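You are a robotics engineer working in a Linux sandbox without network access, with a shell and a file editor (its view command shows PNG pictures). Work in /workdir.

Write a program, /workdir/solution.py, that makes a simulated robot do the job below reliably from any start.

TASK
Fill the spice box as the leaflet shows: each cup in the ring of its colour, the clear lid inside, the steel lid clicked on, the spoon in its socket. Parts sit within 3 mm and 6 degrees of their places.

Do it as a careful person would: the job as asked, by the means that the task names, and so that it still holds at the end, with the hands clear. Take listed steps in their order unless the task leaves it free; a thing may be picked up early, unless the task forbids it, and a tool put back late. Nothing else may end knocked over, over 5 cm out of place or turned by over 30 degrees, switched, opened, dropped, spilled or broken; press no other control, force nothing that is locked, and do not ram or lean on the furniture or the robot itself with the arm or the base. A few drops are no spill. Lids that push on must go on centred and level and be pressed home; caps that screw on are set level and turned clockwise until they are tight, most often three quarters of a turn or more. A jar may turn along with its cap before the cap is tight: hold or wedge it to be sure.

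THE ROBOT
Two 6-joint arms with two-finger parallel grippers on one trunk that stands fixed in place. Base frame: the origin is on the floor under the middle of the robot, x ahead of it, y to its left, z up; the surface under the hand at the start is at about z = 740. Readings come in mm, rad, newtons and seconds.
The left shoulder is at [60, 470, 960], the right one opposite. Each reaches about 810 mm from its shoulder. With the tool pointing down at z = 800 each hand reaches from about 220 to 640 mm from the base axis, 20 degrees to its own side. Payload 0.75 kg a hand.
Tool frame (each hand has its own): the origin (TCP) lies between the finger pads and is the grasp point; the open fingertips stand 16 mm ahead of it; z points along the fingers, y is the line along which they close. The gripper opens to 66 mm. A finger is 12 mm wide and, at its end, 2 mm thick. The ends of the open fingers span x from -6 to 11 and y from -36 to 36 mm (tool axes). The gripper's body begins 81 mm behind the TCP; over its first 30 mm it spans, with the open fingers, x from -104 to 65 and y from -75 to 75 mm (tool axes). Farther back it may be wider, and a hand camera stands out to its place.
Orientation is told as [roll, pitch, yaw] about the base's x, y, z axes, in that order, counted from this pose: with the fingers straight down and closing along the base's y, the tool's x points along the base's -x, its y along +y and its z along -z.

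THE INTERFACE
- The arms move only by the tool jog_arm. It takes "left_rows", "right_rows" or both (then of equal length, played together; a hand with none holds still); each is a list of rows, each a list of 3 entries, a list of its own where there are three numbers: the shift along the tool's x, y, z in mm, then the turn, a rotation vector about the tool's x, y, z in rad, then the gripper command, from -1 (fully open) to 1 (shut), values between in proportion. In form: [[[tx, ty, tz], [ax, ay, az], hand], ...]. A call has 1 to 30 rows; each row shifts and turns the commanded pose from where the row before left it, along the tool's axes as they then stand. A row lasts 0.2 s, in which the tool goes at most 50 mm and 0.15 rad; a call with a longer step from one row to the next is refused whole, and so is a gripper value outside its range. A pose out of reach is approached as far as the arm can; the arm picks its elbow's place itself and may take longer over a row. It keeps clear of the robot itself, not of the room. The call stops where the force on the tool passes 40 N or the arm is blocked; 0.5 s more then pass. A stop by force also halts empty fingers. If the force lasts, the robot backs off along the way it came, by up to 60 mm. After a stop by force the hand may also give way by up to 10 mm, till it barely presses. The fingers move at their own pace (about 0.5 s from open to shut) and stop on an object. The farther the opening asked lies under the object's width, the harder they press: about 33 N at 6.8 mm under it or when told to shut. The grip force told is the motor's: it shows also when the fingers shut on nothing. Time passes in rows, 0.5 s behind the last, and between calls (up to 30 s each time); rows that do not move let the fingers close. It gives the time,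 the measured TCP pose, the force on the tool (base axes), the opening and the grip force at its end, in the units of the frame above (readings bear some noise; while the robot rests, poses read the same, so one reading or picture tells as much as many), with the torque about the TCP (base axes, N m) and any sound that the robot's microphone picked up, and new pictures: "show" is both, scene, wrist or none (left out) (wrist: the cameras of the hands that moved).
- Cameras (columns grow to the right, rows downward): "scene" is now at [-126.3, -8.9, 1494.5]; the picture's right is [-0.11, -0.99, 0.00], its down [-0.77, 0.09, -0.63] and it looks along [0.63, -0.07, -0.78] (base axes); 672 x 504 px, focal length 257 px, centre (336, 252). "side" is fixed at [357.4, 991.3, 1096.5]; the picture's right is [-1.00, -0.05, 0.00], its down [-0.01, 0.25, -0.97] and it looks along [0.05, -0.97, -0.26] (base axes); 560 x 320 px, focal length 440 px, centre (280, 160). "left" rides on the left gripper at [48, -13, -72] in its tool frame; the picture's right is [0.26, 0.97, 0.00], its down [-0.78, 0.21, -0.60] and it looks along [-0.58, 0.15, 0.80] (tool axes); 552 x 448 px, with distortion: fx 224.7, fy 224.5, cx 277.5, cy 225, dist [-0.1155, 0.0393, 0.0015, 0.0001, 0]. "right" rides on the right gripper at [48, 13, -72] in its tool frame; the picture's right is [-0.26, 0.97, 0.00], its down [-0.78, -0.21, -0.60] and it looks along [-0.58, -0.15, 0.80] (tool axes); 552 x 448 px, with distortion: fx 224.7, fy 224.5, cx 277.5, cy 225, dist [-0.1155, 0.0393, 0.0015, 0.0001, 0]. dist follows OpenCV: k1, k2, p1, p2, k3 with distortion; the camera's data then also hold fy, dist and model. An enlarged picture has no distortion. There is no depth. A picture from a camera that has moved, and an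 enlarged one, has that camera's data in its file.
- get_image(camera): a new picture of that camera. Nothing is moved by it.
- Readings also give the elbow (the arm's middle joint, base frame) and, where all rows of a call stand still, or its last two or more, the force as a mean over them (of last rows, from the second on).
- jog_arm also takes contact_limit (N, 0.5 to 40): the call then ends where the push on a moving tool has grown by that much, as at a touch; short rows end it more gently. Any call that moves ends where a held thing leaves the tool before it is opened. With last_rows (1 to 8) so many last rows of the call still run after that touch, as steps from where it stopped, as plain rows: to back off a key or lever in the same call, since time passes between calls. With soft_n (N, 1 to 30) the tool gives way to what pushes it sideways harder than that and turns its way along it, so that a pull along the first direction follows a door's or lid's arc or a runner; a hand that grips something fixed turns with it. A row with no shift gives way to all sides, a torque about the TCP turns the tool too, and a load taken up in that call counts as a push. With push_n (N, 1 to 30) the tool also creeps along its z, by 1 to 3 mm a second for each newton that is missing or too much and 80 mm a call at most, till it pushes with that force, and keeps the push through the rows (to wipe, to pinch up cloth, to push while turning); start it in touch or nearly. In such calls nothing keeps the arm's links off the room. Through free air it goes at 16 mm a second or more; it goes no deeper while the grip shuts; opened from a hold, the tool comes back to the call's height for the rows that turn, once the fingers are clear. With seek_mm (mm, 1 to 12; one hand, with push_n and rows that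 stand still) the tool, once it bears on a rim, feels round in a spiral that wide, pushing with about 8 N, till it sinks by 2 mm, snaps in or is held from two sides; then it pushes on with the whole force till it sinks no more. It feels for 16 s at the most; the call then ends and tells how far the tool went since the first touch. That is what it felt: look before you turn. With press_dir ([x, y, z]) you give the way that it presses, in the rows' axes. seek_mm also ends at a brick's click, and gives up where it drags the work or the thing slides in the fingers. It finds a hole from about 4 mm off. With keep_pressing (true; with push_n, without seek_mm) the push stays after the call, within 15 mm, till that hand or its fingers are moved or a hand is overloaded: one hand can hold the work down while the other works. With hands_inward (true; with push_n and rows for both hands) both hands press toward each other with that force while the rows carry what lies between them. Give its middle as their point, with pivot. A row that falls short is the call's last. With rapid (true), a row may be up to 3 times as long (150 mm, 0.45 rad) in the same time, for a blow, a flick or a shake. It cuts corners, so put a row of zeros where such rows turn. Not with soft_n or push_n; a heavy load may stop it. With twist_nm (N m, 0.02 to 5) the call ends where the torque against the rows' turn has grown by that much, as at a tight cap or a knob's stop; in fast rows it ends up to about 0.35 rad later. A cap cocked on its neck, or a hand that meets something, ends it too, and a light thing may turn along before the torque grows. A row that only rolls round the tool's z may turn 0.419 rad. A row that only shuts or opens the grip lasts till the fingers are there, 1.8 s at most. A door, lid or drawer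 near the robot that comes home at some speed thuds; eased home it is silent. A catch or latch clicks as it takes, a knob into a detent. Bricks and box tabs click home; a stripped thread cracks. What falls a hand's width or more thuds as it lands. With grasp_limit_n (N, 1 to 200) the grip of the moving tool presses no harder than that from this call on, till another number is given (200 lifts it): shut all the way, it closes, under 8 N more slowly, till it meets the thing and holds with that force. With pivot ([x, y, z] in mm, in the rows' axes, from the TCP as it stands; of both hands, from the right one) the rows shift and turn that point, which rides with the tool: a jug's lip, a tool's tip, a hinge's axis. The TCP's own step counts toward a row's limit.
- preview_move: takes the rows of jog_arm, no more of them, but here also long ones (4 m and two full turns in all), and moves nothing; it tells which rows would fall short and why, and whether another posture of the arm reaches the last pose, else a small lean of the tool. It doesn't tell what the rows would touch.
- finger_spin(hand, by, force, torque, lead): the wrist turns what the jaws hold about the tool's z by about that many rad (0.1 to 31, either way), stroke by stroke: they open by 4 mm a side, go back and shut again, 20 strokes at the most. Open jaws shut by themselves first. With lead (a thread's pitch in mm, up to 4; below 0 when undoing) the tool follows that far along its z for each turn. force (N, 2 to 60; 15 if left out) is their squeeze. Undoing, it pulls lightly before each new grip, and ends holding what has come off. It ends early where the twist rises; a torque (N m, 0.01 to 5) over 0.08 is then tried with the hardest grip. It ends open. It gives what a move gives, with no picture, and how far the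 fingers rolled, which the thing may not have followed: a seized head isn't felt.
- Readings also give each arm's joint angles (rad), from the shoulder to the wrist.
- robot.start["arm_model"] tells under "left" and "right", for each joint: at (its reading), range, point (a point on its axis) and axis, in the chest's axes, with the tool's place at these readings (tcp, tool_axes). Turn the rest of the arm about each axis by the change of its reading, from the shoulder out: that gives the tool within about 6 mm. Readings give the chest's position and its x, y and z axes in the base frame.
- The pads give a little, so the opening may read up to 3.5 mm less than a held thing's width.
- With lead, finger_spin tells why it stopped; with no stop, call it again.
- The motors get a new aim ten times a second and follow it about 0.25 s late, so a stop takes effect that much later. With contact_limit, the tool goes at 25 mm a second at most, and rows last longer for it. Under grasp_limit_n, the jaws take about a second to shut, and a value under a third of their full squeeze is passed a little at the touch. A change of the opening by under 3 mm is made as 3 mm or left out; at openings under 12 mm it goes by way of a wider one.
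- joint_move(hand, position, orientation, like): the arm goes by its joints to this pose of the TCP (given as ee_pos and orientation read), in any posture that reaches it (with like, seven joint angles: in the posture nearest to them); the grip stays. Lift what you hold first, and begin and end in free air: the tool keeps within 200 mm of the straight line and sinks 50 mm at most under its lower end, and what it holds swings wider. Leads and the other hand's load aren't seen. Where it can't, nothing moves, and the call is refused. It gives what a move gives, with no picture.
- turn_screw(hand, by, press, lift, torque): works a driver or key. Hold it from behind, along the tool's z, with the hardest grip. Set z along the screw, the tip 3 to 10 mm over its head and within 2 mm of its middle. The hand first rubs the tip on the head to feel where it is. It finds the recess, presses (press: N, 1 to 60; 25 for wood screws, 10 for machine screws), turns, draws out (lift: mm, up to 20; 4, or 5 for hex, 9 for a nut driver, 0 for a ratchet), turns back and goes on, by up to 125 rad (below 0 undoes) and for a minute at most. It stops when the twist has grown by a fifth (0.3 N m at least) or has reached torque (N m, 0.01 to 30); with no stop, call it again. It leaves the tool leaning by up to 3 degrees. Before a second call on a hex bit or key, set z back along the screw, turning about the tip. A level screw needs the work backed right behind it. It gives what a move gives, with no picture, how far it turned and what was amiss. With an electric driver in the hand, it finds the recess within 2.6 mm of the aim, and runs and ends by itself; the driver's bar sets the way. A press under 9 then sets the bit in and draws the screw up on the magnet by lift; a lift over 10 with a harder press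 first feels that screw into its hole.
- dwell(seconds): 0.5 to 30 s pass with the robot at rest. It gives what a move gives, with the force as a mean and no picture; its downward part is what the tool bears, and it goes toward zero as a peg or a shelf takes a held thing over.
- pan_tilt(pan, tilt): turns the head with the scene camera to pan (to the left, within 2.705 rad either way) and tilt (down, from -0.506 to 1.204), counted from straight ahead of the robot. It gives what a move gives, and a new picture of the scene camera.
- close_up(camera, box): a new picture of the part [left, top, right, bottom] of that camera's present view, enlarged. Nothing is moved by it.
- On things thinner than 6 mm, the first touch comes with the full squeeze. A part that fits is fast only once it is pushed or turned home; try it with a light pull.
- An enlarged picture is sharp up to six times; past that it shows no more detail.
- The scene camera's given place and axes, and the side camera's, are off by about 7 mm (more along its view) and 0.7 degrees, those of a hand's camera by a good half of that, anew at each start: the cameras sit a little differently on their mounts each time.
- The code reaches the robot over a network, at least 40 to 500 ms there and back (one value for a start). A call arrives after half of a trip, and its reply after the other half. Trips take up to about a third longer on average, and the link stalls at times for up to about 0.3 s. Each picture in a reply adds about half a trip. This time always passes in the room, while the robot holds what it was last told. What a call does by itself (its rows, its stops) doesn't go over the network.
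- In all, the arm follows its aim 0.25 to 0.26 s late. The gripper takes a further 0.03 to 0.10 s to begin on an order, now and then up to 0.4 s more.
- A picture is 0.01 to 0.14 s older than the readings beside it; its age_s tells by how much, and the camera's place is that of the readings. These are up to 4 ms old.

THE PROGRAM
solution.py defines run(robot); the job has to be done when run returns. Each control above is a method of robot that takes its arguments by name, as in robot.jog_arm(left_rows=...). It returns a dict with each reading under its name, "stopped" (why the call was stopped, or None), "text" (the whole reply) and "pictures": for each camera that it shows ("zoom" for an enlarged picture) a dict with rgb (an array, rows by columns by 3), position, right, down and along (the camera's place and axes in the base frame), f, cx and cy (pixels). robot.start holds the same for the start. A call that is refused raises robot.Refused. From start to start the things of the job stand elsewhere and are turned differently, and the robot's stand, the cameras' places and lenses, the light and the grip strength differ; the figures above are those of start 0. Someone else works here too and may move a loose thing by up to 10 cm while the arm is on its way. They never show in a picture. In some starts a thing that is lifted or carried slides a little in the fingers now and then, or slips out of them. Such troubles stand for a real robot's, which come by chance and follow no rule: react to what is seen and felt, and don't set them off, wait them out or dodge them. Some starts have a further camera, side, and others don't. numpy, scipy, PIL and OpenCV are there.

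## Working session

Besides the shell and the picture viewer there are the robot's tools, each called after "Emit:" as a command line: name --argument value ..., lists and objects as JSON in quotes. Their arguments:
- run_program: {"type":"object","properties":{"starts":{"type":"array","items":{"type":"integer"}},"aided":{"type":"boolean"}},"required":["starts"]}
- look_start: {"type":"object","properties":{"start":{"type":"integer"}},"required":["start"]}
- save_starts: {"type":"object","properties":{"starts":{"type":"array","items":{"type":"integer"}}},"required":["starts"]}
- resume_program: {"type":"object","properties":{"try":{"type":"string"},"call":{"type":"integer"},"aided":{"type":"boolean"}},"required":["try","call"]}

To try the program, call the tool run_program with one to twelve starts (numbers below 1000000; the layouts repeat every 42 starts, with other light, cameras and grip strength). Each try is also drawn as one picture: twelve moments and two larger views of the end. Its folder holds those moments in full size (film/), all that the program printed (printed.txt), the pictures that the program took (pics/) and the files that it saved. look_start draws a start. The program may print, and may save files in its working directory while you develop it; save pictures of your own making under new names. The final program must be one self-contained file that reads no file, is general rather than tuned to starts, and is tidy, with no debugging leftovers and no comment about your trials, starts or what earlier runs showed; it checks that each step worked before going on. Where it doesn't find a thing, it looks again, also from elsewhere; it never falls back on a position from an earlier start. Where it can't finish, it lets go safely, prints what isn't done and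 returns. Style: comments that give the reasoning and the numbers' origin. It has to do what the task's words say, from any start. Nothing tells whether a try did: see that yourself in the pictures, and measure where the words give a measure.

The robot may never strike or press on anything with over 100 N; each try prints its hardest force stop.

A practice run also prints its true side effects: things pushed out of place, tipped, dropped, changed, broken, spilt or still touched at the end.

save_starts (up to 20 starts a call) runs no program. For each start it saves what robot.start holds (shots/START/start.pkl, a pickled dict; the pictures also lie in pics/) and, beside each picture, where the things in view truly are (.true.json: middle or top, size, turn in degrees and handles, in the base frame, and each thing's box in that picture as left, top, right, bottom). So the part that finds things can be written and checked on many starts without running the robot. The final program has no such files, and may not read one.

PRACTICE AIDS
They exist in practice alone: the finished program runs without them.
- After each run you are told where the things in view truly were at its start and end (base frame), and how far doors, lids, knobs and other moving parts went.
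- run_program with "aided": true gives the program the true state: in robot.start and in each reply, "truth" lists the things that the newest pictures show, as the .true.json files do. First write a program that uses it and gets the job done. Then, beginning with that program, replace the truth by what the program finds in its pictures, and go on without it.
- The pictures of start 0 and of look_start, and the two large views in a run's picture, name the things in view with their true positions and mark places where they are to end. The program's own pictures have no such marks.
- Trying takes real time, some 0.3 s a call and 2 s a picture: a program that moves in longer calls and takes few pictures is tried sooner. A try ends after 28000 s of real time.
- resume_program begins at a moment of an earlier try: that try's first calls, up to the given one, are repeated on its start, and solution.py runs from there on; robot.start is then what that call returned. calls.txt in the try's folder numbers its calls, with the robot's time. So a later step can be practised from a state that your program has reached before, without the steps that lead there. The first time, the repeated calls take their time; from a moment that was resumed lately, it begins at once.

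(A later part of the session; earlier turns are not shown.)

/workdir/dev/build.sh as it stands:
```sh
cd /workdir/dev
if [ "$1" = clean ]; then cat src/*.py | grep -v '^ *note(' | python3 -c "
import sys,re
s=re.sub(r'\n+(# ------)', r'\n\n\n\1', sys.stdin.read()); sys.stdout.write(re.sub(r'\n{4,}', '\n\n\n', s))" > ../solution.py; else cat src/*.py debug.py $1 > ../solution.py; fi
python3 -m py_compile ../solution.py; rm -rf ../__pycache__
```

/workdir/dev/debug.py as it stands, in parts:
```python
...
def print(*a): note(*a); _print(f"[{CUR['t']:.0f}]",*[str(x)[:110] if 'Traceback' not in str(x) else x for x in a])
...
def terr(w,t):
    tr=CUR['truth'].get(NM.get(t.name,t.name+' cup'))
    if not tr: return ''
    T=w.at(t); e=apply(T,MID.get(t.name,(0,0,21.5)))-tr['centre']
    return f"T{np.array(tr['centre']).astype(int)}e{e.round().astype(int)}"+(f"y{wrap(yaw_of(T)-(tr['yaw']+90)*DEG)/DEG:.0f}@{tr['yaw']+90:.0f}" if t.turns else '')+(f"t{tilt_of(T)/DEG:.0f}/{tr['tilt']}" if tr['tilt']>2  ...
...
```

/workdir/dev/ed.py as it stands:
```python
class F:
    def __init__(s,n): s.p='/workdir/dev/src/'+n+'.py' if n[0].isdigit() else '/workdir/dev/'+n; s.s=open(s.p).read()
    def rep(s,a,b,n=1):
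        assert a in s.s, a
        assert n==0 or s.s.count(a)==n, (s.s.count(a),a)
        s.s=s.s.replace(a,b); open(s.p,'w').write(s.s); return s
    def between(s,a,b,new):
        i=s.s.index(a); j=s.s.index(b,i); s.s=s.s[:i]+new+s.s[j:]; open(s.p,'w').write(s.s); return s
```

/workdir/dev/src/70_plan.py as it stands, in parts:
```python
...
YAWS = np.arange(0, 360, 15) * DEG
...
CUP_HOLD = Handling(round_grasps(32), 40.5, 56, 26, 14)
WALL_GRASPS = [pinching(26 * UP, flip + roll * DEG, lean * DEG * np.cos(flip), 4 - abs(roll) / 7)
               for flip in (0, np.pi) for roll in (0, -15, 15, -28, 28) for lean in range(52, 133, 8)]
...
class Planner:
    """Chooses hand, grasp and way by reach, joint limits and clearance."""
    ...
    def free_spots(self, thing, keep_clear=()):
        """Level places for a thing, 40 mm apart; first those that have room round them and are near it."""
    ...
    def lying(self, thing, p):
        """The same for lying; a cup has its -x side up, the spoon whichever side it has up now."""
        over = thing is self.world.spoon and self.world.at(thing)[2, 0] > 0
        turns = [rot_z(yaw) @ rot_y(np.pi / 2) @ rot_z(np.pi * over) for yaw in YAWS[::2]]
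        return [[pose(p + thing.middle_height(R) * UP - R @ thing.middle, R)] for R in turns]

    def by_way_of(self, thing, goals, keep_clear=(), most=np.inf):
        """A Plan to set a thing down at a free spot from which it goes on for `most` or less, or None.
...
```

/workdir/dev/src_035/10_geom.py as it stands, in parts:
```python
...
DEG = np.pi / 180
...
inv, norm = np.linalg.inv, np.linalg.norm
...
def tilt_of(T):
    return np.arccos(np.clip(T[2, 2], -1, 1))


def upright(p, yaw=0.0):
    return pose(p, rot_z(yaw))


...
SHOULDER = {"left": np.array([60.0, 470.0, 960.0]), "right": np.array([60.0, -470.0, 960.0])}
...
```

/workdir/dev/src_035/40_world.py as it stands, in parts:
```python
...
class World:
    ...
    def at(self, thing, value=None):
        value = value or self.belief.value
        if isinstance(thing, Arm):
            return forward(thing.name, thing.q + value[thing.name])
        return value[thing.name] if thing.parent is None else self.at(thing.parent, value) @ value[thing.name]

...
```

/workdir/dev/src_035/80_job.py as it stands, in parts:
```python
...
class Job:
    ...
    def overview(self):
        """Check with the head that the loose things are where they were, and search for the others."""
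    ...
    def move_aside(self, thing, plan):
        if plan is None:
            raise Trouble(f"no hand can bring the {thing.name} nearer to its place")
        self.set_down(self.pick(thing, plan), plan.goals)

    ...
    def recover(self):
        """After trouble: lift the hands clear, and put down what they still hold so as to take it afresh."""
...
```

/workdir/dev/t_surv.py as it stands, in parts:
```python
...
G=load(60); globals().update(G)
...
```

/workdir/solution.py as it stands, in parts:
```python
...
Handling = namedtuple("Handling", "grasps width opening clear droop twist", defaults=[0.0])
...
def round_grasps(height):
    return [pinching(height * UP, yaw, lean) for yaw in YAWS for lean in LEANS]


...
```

View /workdir/runs/037_start207/film.png

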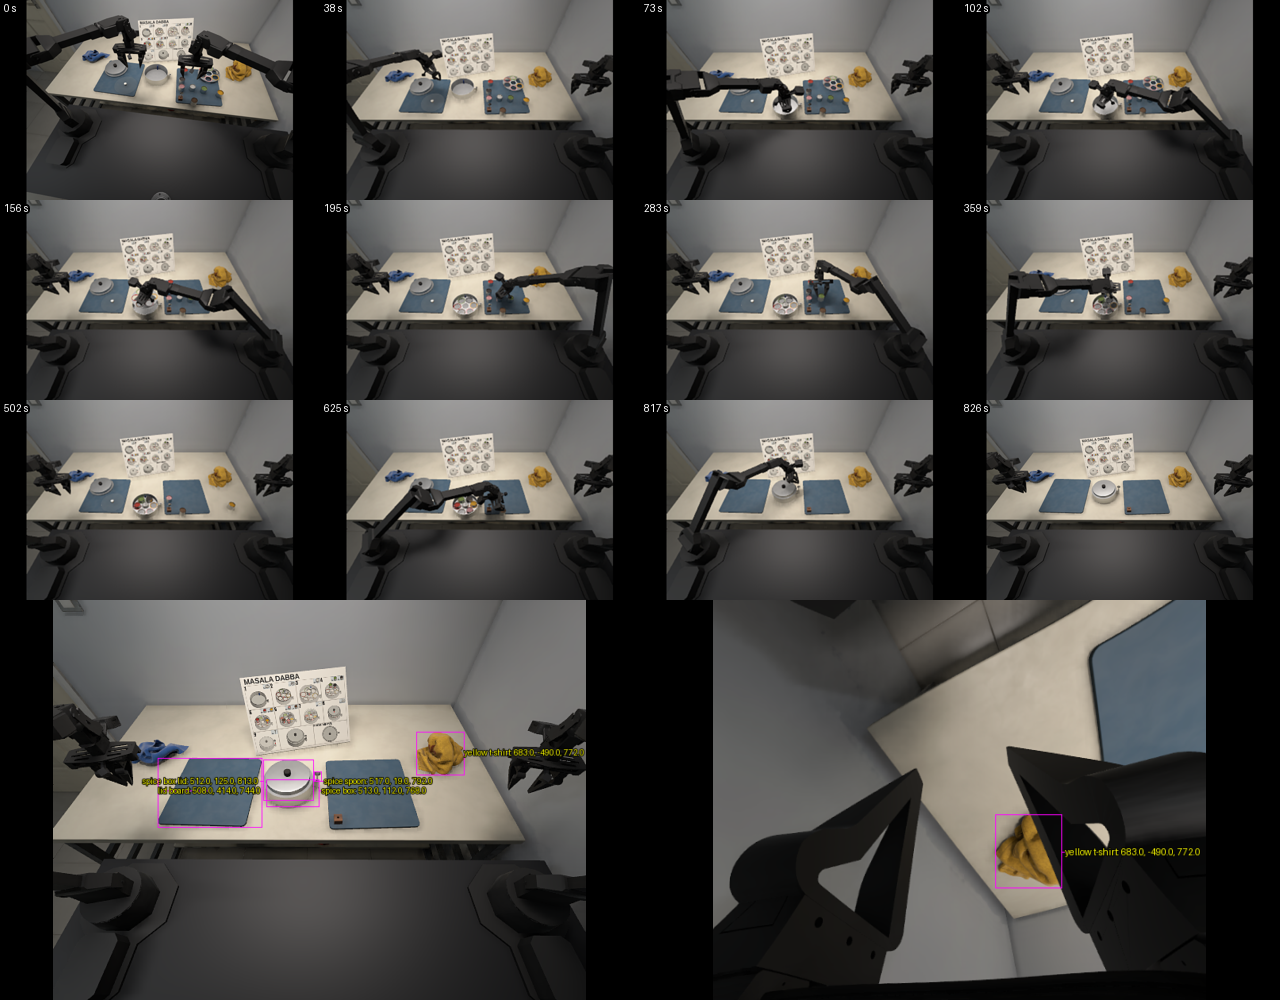

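```bash
cd /workdir/dev; cat > x_roll.py <<'E'

# ===== practice: lay cups down, then stand them up with rolled grasps only =====
_carry=Planner.carry
ALLW=list(WALL_GRASPS)
def carry(self,thing,start,goals,arm=None):
    if CUR.get('roll') is None or tilt_of(start)<0.5: return _carry(self,thing,start,goals,arm)
    keep=list(CUP_HOLD.grasps); CUP_HOLD.grasps[:]=[]
    WALL_GRASPS[:]=[G for G in ALLW if abs(np.arcsin(abs(G[0,1]))/DEG-CUR['roll'])<2]
    try: return _carry(self,thing,start,goals,arm)
    finally: CUP_HOLD.grasps[:]=keep; WALL_GRASPS[:]=ALLW
Planner.carry=carry
def do(self):
    w,P=self.world,self.plan; self.overview(); self.robot.get_image(camera='scene'); rng=np.random.default_rng(int(abs(self.robot.start['right_ee_pos'][0])*10))
    cups=sorted([c for c in w.cups if c.known and tilt_of(w.at(c))<.1],key=lambda c:norm((w.at(c)[:3,3]-SHOULDER['right'])[:2]))[:4]
    for cup,roll in zip(cups,(28,15,28,28)):
        try:
            CUR['roll']=None; plan=None
            for p in P.free_spots(cup)[:12]:
                L=P.lying(cup,p); rng.shuffle(L)
                for there in L:
                    plan=P.carry(cup,w.at(cup),there)
                    if plan: break
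                if plan: break
            if not plan: print(cup.name,'cannot lay'); continue
            self.move_aside(cup,plan); self.overview(); self.robot.get_image(camera='scene'); print(cup.name,'laid',terr(w,cup))
            CUR['roll']=roll
            for k in range(3):
                if tilt_of(w.at(cup))<.1: break
                plan=P.by_way_of(cup,[upright((430,-100,749),y) for y in YAWS])
                print('  roll',roll,plan and (plan.arm.name,round(plan.price),round(np.arccos(-(w.at(cup)@plan.grasp)[2,2])/DEG)))
                try: self.move_aside(cup,plan)
                except Trouble as e: print('  Trouble',e); self.recover()
                self.overview(); self.robot.get_image(camera='scene'); print('  now',terr(w,cup))
        except Trouble as e: print('Trouble',e); self.recover(); self.overview()
    return []
Job.do=do
verdict=lambda j:None
E
sh build.sh x_roll.py
```

```text
(no output)
```

Emit:
run_program --starts '[4,11,27]' --aided true

```text
start 4: the program ran to its end; ended at 274 s after 112 calls; force stops 0; side effects: none; picture: runs/038_start4/film.png
truly, at the start (base frame, mm): spice box middle [540.0, 68.0, 768.0], turned -90.0 degrees; cup holder middle [603.0, -321.0, 756.0], turned -93.0 degrees; salt cup middle [437.0, -182.0, 770.0], turned -126.0 degrees; turmeric cup middle [378.0, -278.0, 770.0], turned -30.0 degrees; mustard seed cup middle [570.0, -101.0, 770.0], turned 106.0 degrees; fennel cup middle [440.0, -247.0, 770.0], turned -90.0 degrees; chilli powder cup middle [649.0, -103.0, 770.0], turned 37.0 degrees; cumin cup middle [417.0, -96.0, 770.0], turned -142.0 degrees; rock salt cup middle [370.0, -6.0, 761.0], turned -156.0 degrees; clear inner lid middle [432.0, 285.0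, 759.0], turned -86.0 degrees; spice spoon middle [365.0, -90.0, 791.0], turned -90.0 degrees; spice box lid middle [572.0, 420.0, 774.0], turned -86.0 degrees; lid board middle [506.0, 356.0, 744.0], turned -86.0 degrees; spice board middle [500.0, -215.0, 755.0], turned -90.0 degrees
truly, at the end (base frame, mm): spice box middle [540.0, 68.0, 768.0], turned -90.0 degrees; cup holder middle [603.0, -321.0, 756.0], turned -93.0 degrees; salt cup middle [366.0, -191.0, 770.0], turned -130.0 degrees; turmeric cup middle [378.0, -278.0, 770.0], turned -30.0 degrees; mustard seed cup middle [570.0, -101.0, 770.0], turned 106.0 degrees; fennel cup middle [440.0, -247.0, 770.0], turned -90.0 degrees; chilli powder cup middle [649.0, -103.0, 770.0], turned 37.0 degrees; cumin cup middle [426.0, -185.0, 770.0], turned 137.0 degrees; rock salt cup middle [370.0, -6.0, 761.0], turned -156.0 degrees; clear inner lid middle [432.0, 285.0, 759.0], turned -86.0 degrees; spice spoon middle [365.0, -90.0, 791.0], turned -90.0 degrees; spice box lid middle [572.0, 420.0, 774.0], turned -86.0 degrees; lid board middle [506.0, 356.0, 744.0], turned -86.0 degrees; yellow t-shirt middle [683.0, -541.0, 772.0], its own corners (two of the hem, then the upper outer ends) [[604.0, -545.0, 741.0], [676.0, -537.0, 741.0], [732.0, -639.0, 741.0], [628.0, -464.0, 741.0]], the middle of its top edge [767.0, -564.0, 745.0], 21% lying open; spice board middle [500.0, -215.0, 755.0], turned -90.0 degrees; blue napkin middle [692.0, 668.0, 765.0], its own corners [[650.0, 676.0, 741.0], [688.0, 778.0, 741.0], [642.0, 687.0, 789.0], [757.0, 544.0, 743.0]], 21% lying open
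[4] turmeric cannot lay
[69] Trouble seen from near by, the fennel cannot be taken as planned
[120] salt laid T[ 372 -189  770]e[-1 -1  0]t90/90
[120]   roll 28 ('right', 39, 30)
[166]   now T[ 359 -197  770]e[12  6  0]t90/90
[166]   roll 28 ('right', 31, 46)
[203]   now T[ 368 -189  770]e[ 3 -2  0]
[218] Trouble as the cumin sits in the fingers, it cannot be put down there
[236] The spice box is filled and closed, and the spoon is in its socket.

start 11: the program ran to its end; ended at 27 s after 7 calls; force stops 0; side effects: none; picture: runs/038_start11/film.png
truly, at the start (base frame, mm): spice box middle [490.0, 18.0, 768.0], turned -90.0 degrees; cup holder middle [533.0, -338.0, 759.0], turned -92.0 degrees; salt cup middle [410.0, -223.0, 770.0], turned -92.0 degrees; turmeric cup middle [310.0, -312.0, 770.0], turned -92.0 degrees; mustard seed cup middle [476.0, -189.0, 770.0], turned -120.0 degrees; fennel cup middle [398.0, -300.0, 770.0], turned -92.0 degrees; chilli powder cup middle [582.0, -212.0, 770.0], turned -163.0 degrees; cumin cup middle [347.0, -199.0, 770.0], turned -96.0 degrees; rock salt cup middle [282.0, -67.0, 761.0], turned -70.0 degrees; clear inner lid middle [355.0, 230.0, 759.0], turned -89.0 degrees; spice spoon middle [328.0, -140.0, 791.0], turned -92.0 degrees; spice box lid middle [502.0, 358.0, 774.0], turned -89.0 degrees; spice board middle [459.0, -270.0, 755.0], turned -92.0 degrees; lid board middle [433.0, 297.0, 744.0], turned -89.0 degrees
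truly, at the end (base frame, mm): spice box middle [490.0, 18.0, 768.0], turned -90.0 degrees; cup holder middle [533.0, -338.0, 759.0], turned -92.0 degrees; salt cup middle [410.0, -223.0, 770.0], turned -92.0 degrees; turmeric cup middle [310.0, -312.0, 770.0], turned -92.0 degrees; mustard seed cup middle [476.0, -189.0, 770.0], turned -120.0 degrees; fennel cup middle [398.0, -300.0, 770.0], turned -92.0 degrees; chilli powder cup middle [582.0, -212.0, 770.0], turned -163.0 degrees; cumin cup middle [347.0, -199.0, 770.0], turned -96.0 degrees; rock salt cup middle [282.0, -67.0, 761.0], turned -70.0 degrees; clear inner lid middle [355.0, 230.0, 759.0], turned -89.0 degrees; spice spoon middle [328.0, -140.0, 791.0], turned -92.0 degrees; spice box lid middle [502.0, 358.0, 774.0], turned -89.0 degrees; lid board middle [433.0, 297.0, 744.0], turned -89.0 degrees; spice board middle [459.0, -270.0, 755.0], turned -92.0 degrees; yellow t-shirt middle [633.0, -591.0, 772.0], its own corners (two of the hem, then the upper outer ends) [[554.0, -595.0, 741.0], [626.0, -587.0, 741.0], [682.0, -689.0, 741.0], [578.0, -514.0, 741.0]], the middle of its top edge [717.0, -614.0, 745.0], 21% lying open; blue napkin middle [642.0, 618.0, 765.0], its own corners [[600.0, 626.0, 741.0], [638.0, 728.0, 741.0], [592.0, 637.0, 789.0], [707.0, 494.0, 743.0]], 21% lying open
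[4] turmeric cannot lay
[4] fennel cannot lay
[4] cumin cannot lay
[4] salt cannot lay
[4] The spice box is filled and closed, and the spoon is in its socket.

start 27: the program ran to its end; ended at 173 s after 68 calls; force stops 0; side effects: none; picture: runs/038_start27/film.png
truly, at the start (base frame, mm): spice box middle [484.0, 15.0, 768.0], turned -90.0 degrees; cup holder middle [537.0, -307.0, 759.0], turned -114.0 degrees; salt cup middle [388.0, -227.0, 770.0], turned -88.0 degrees; turmeric cup middle [383.0, -382.0, 770.0], turned -88.0 degrees; mustard seed cup middle [406.0, -151.0, 770.0], turned -21.0 degrees; fennel cup middle [380.0, -304.0, 770.0], turned -88.0 degrees; chilli powder cup middle [551.0, -147.0, 770.0], turned -88.0 degrees; cumin cup middle [289.0, -253.0, 770.0], turned 86.0 degrees; rock salt cup middle [317.0, -62.0, 761.0], turned 53.0 degrees; clear inner lid middle [357.0, 235.0, 759.0], turned -91.0 degrees; spice spoon middle [301.0, -149.0, 791.0], turned -88.0 degrees; spice box lid middle [507.0, 359.0, 774.0], turned -91.0 degrees; spice board middle [439.0, -270.0, 755.0], turned -88.0 degrees; lid board middle [436.0, 300.0, 744.0], turned -91.0 degrees; spice box leaflet middle [760.0, 119.0, 873.0], turned -91.0 degrees
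truly, at the end (base frame, mm): spice box middle [484.0, 15.0, 768.0], turned -90.0 degrees; cup holder middle [537.0, -307.0, 759.0], turned -114.0 degrees; salt cup middle [305.0, 64.0, 761.0], turned -2.0 degrees; turmeric cup middle [383.0, -382.0, 770.0], turned -88.0 degrees; mustard seed cup middle [406.0, -151.0, 770.0], turned -21.0 degrees; fennel cup middle [380.0, -304.0, 770.0], turned -88.0 degrees; chilli powder cup middle [551.0, -147.0, 770.0], turned -88.0 degrees; cumin cup middle [289.0, -253.0, 770.0], turned 86.0 degrees; rock salt cup middle [317.0, -62.0, 761.0], turned 53.0 degrees; clear inner lid middle [357.0, 235.0, 759.0], turned -91.0 degrees; spice spoon middle [300.0, -149.0, 791.0], turned -88.0 degrees; spice box lid middle [507.0, 359.0, 774.0], turned -91.0 degrees; lid board middle [436.0, 300.0, 744.0], turned -91.0 degrees; spice board middle [439.0, -270.0, 755.0], turned -88.0 degrees; yellow t-shirt middle [633.0, -590.0, 772.0], its own corners (two of the hem, then the upper outer ends) [[554.0, -595.0, 741.0], [626.0, -587.0, 741.0], [682.0, -689.0, 741.0], [579.0, -513.0, 741.0]], the middle of its top edge [717.0, -613.0, 745.0], 21% lying open; blue napkin middle [641.0, 618.0, 765.0], its own corners [[600.0, 626.0, 741.0], [638.0, 728.0, 741.0], [592.0, 637.0, 789.0], [707.0, 494.0, 743.0]], 21% lying open
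[4] cumin cannot lay
[4] turmeric cannot lay
[4] fennel cannot lay
[112] salt laid T[337  91 761]e[  3 -10   0]t90/90
[112]   roll 28 ('left', 26, 40)
[170]   now T[305  64 761]e[5 0 0]
[170] The spice box is filled and closed, and the spoon is in its socket.
```

```bash
cd /workdir/dev; PYTHONPATH=. python3 - <<'E'
import ed
f=ed.F('70_plan')
f.rep('''# A cup is held 11 mm under its rim, so that the fingertips stay above the holder's plate. One that
# has fallen over has its -x side up, and can also be taken from there. Rolling the hand round such a cup
# adds to the reach; at 30 degrees the lower fingertip comes down to the table, so it goes less deep.
CUP_HOLD = Handling(round_grasps(32), 40.5, 56, 26, 14)
''','''# A cup is held 11 mm under its rim, so that the fingertips stay above the holder's plate.
CUP_HOLD = Handling(round_grasps(32), 40.5, 56, 26, 14)
# One that has fallen over has its -x side up, and can also be taken from there. Rolling the hand round it
# adds to the reach, but brings the lower fingertip near the table, so a rolled hand goes less deep.
''')
E
sh build.sh clean; cd ..; awk 'length>120' solution.py | wc -l; grep -nE "note\(|truth|traceback|open\(|pickle|import " solution.py; diff dev/good035.py solution.py; python3 -m pyflakes solution.py 2>/dev/null | head
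```

```text
0
18:import contextlib
19:import copy
20:from collections import Counter, namedtuple
22:import cv2
23:import numpy as np
24:from scipy.spatial import ConvexHull
25:from scipy.spatial.transform import Rotation
1253,1256c1253,1258
< # A cup is held 11 mm under its rim, so that the fingertips stay above the holder's plate. One that
< # has fallen over has its -x side up, and can also be taken from there.
< CUP_HOLD = Handling(round_grasps(32) + [pinching(26 * UP, flip, lean * DEG * np.cos(flip), 4)
<                                         for flip in (0, np.pi) for lean in range(52, 125, 8)], 40.5, 56, 26, 14)
---
> # A cup is held 11 mm under its rim, so that the fingertips stay above the holder's plate.
> CUP_HOLD = Handling(round_grasps(32), 40.5, 56, 26, 14)
> # One that has fallen over has its -x side up, and can also be taken from there. Rolling the hand round it
> # adds to the reach, but brings the lower fingertip near the table, so a rolled hand goes less deep.
> WALL_GRASPS = [pinching(26 * UP, flip + roll * DEG, lean * DEG * np.cos(flip), 4 - abs(roll) / 7)
>                for flip in (0, np.pi) for roll in (0, -15, 15, -28, 28) for lean in range(52, 133, 8)]
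1360c1362,1364
<         grasps = HANDLE_GRASPS if thing is self.world.spoon and tilt_of(start) > 0.5 else hold.grasps
---
>         grasps = hold.grasps
>         if tilt_of(start) > 0.5:
>             grasps = HANDLE_GRASPS if thing is self.world.spoon else grasps + WALL_GRASPS * (hold is CUP_HOLD)
1367c1371
<                 for (cost, G), (more, _) in zip(taking, leaving):
---
>                 for (cost, G), (more, place) in zip(taking, leaving):
1371,1373c1375,1380
<                         plans.append(Plan(cost + more, hand, G, opening, goals))
<             if plans:
<                 return min(plans, key=lambda plan: plan.price)
---
>                         plans.append((Plan(cost + more, hand, G, opening, goals), place))
>             for plan, place in sorted(plans, key=lambda option: option[0].price):
>                 # A hand that leans far can come in line with the forearm on the way, which would then have to spin.
>                 across = plan.arm.path(*(shifted(T @ plan.grasp, 70 * UP) for T in (start, place)), 40)
>                 if min(plan.arm.reading_for(T)[4] for T in across) > 0.3:
>                     return plan
```

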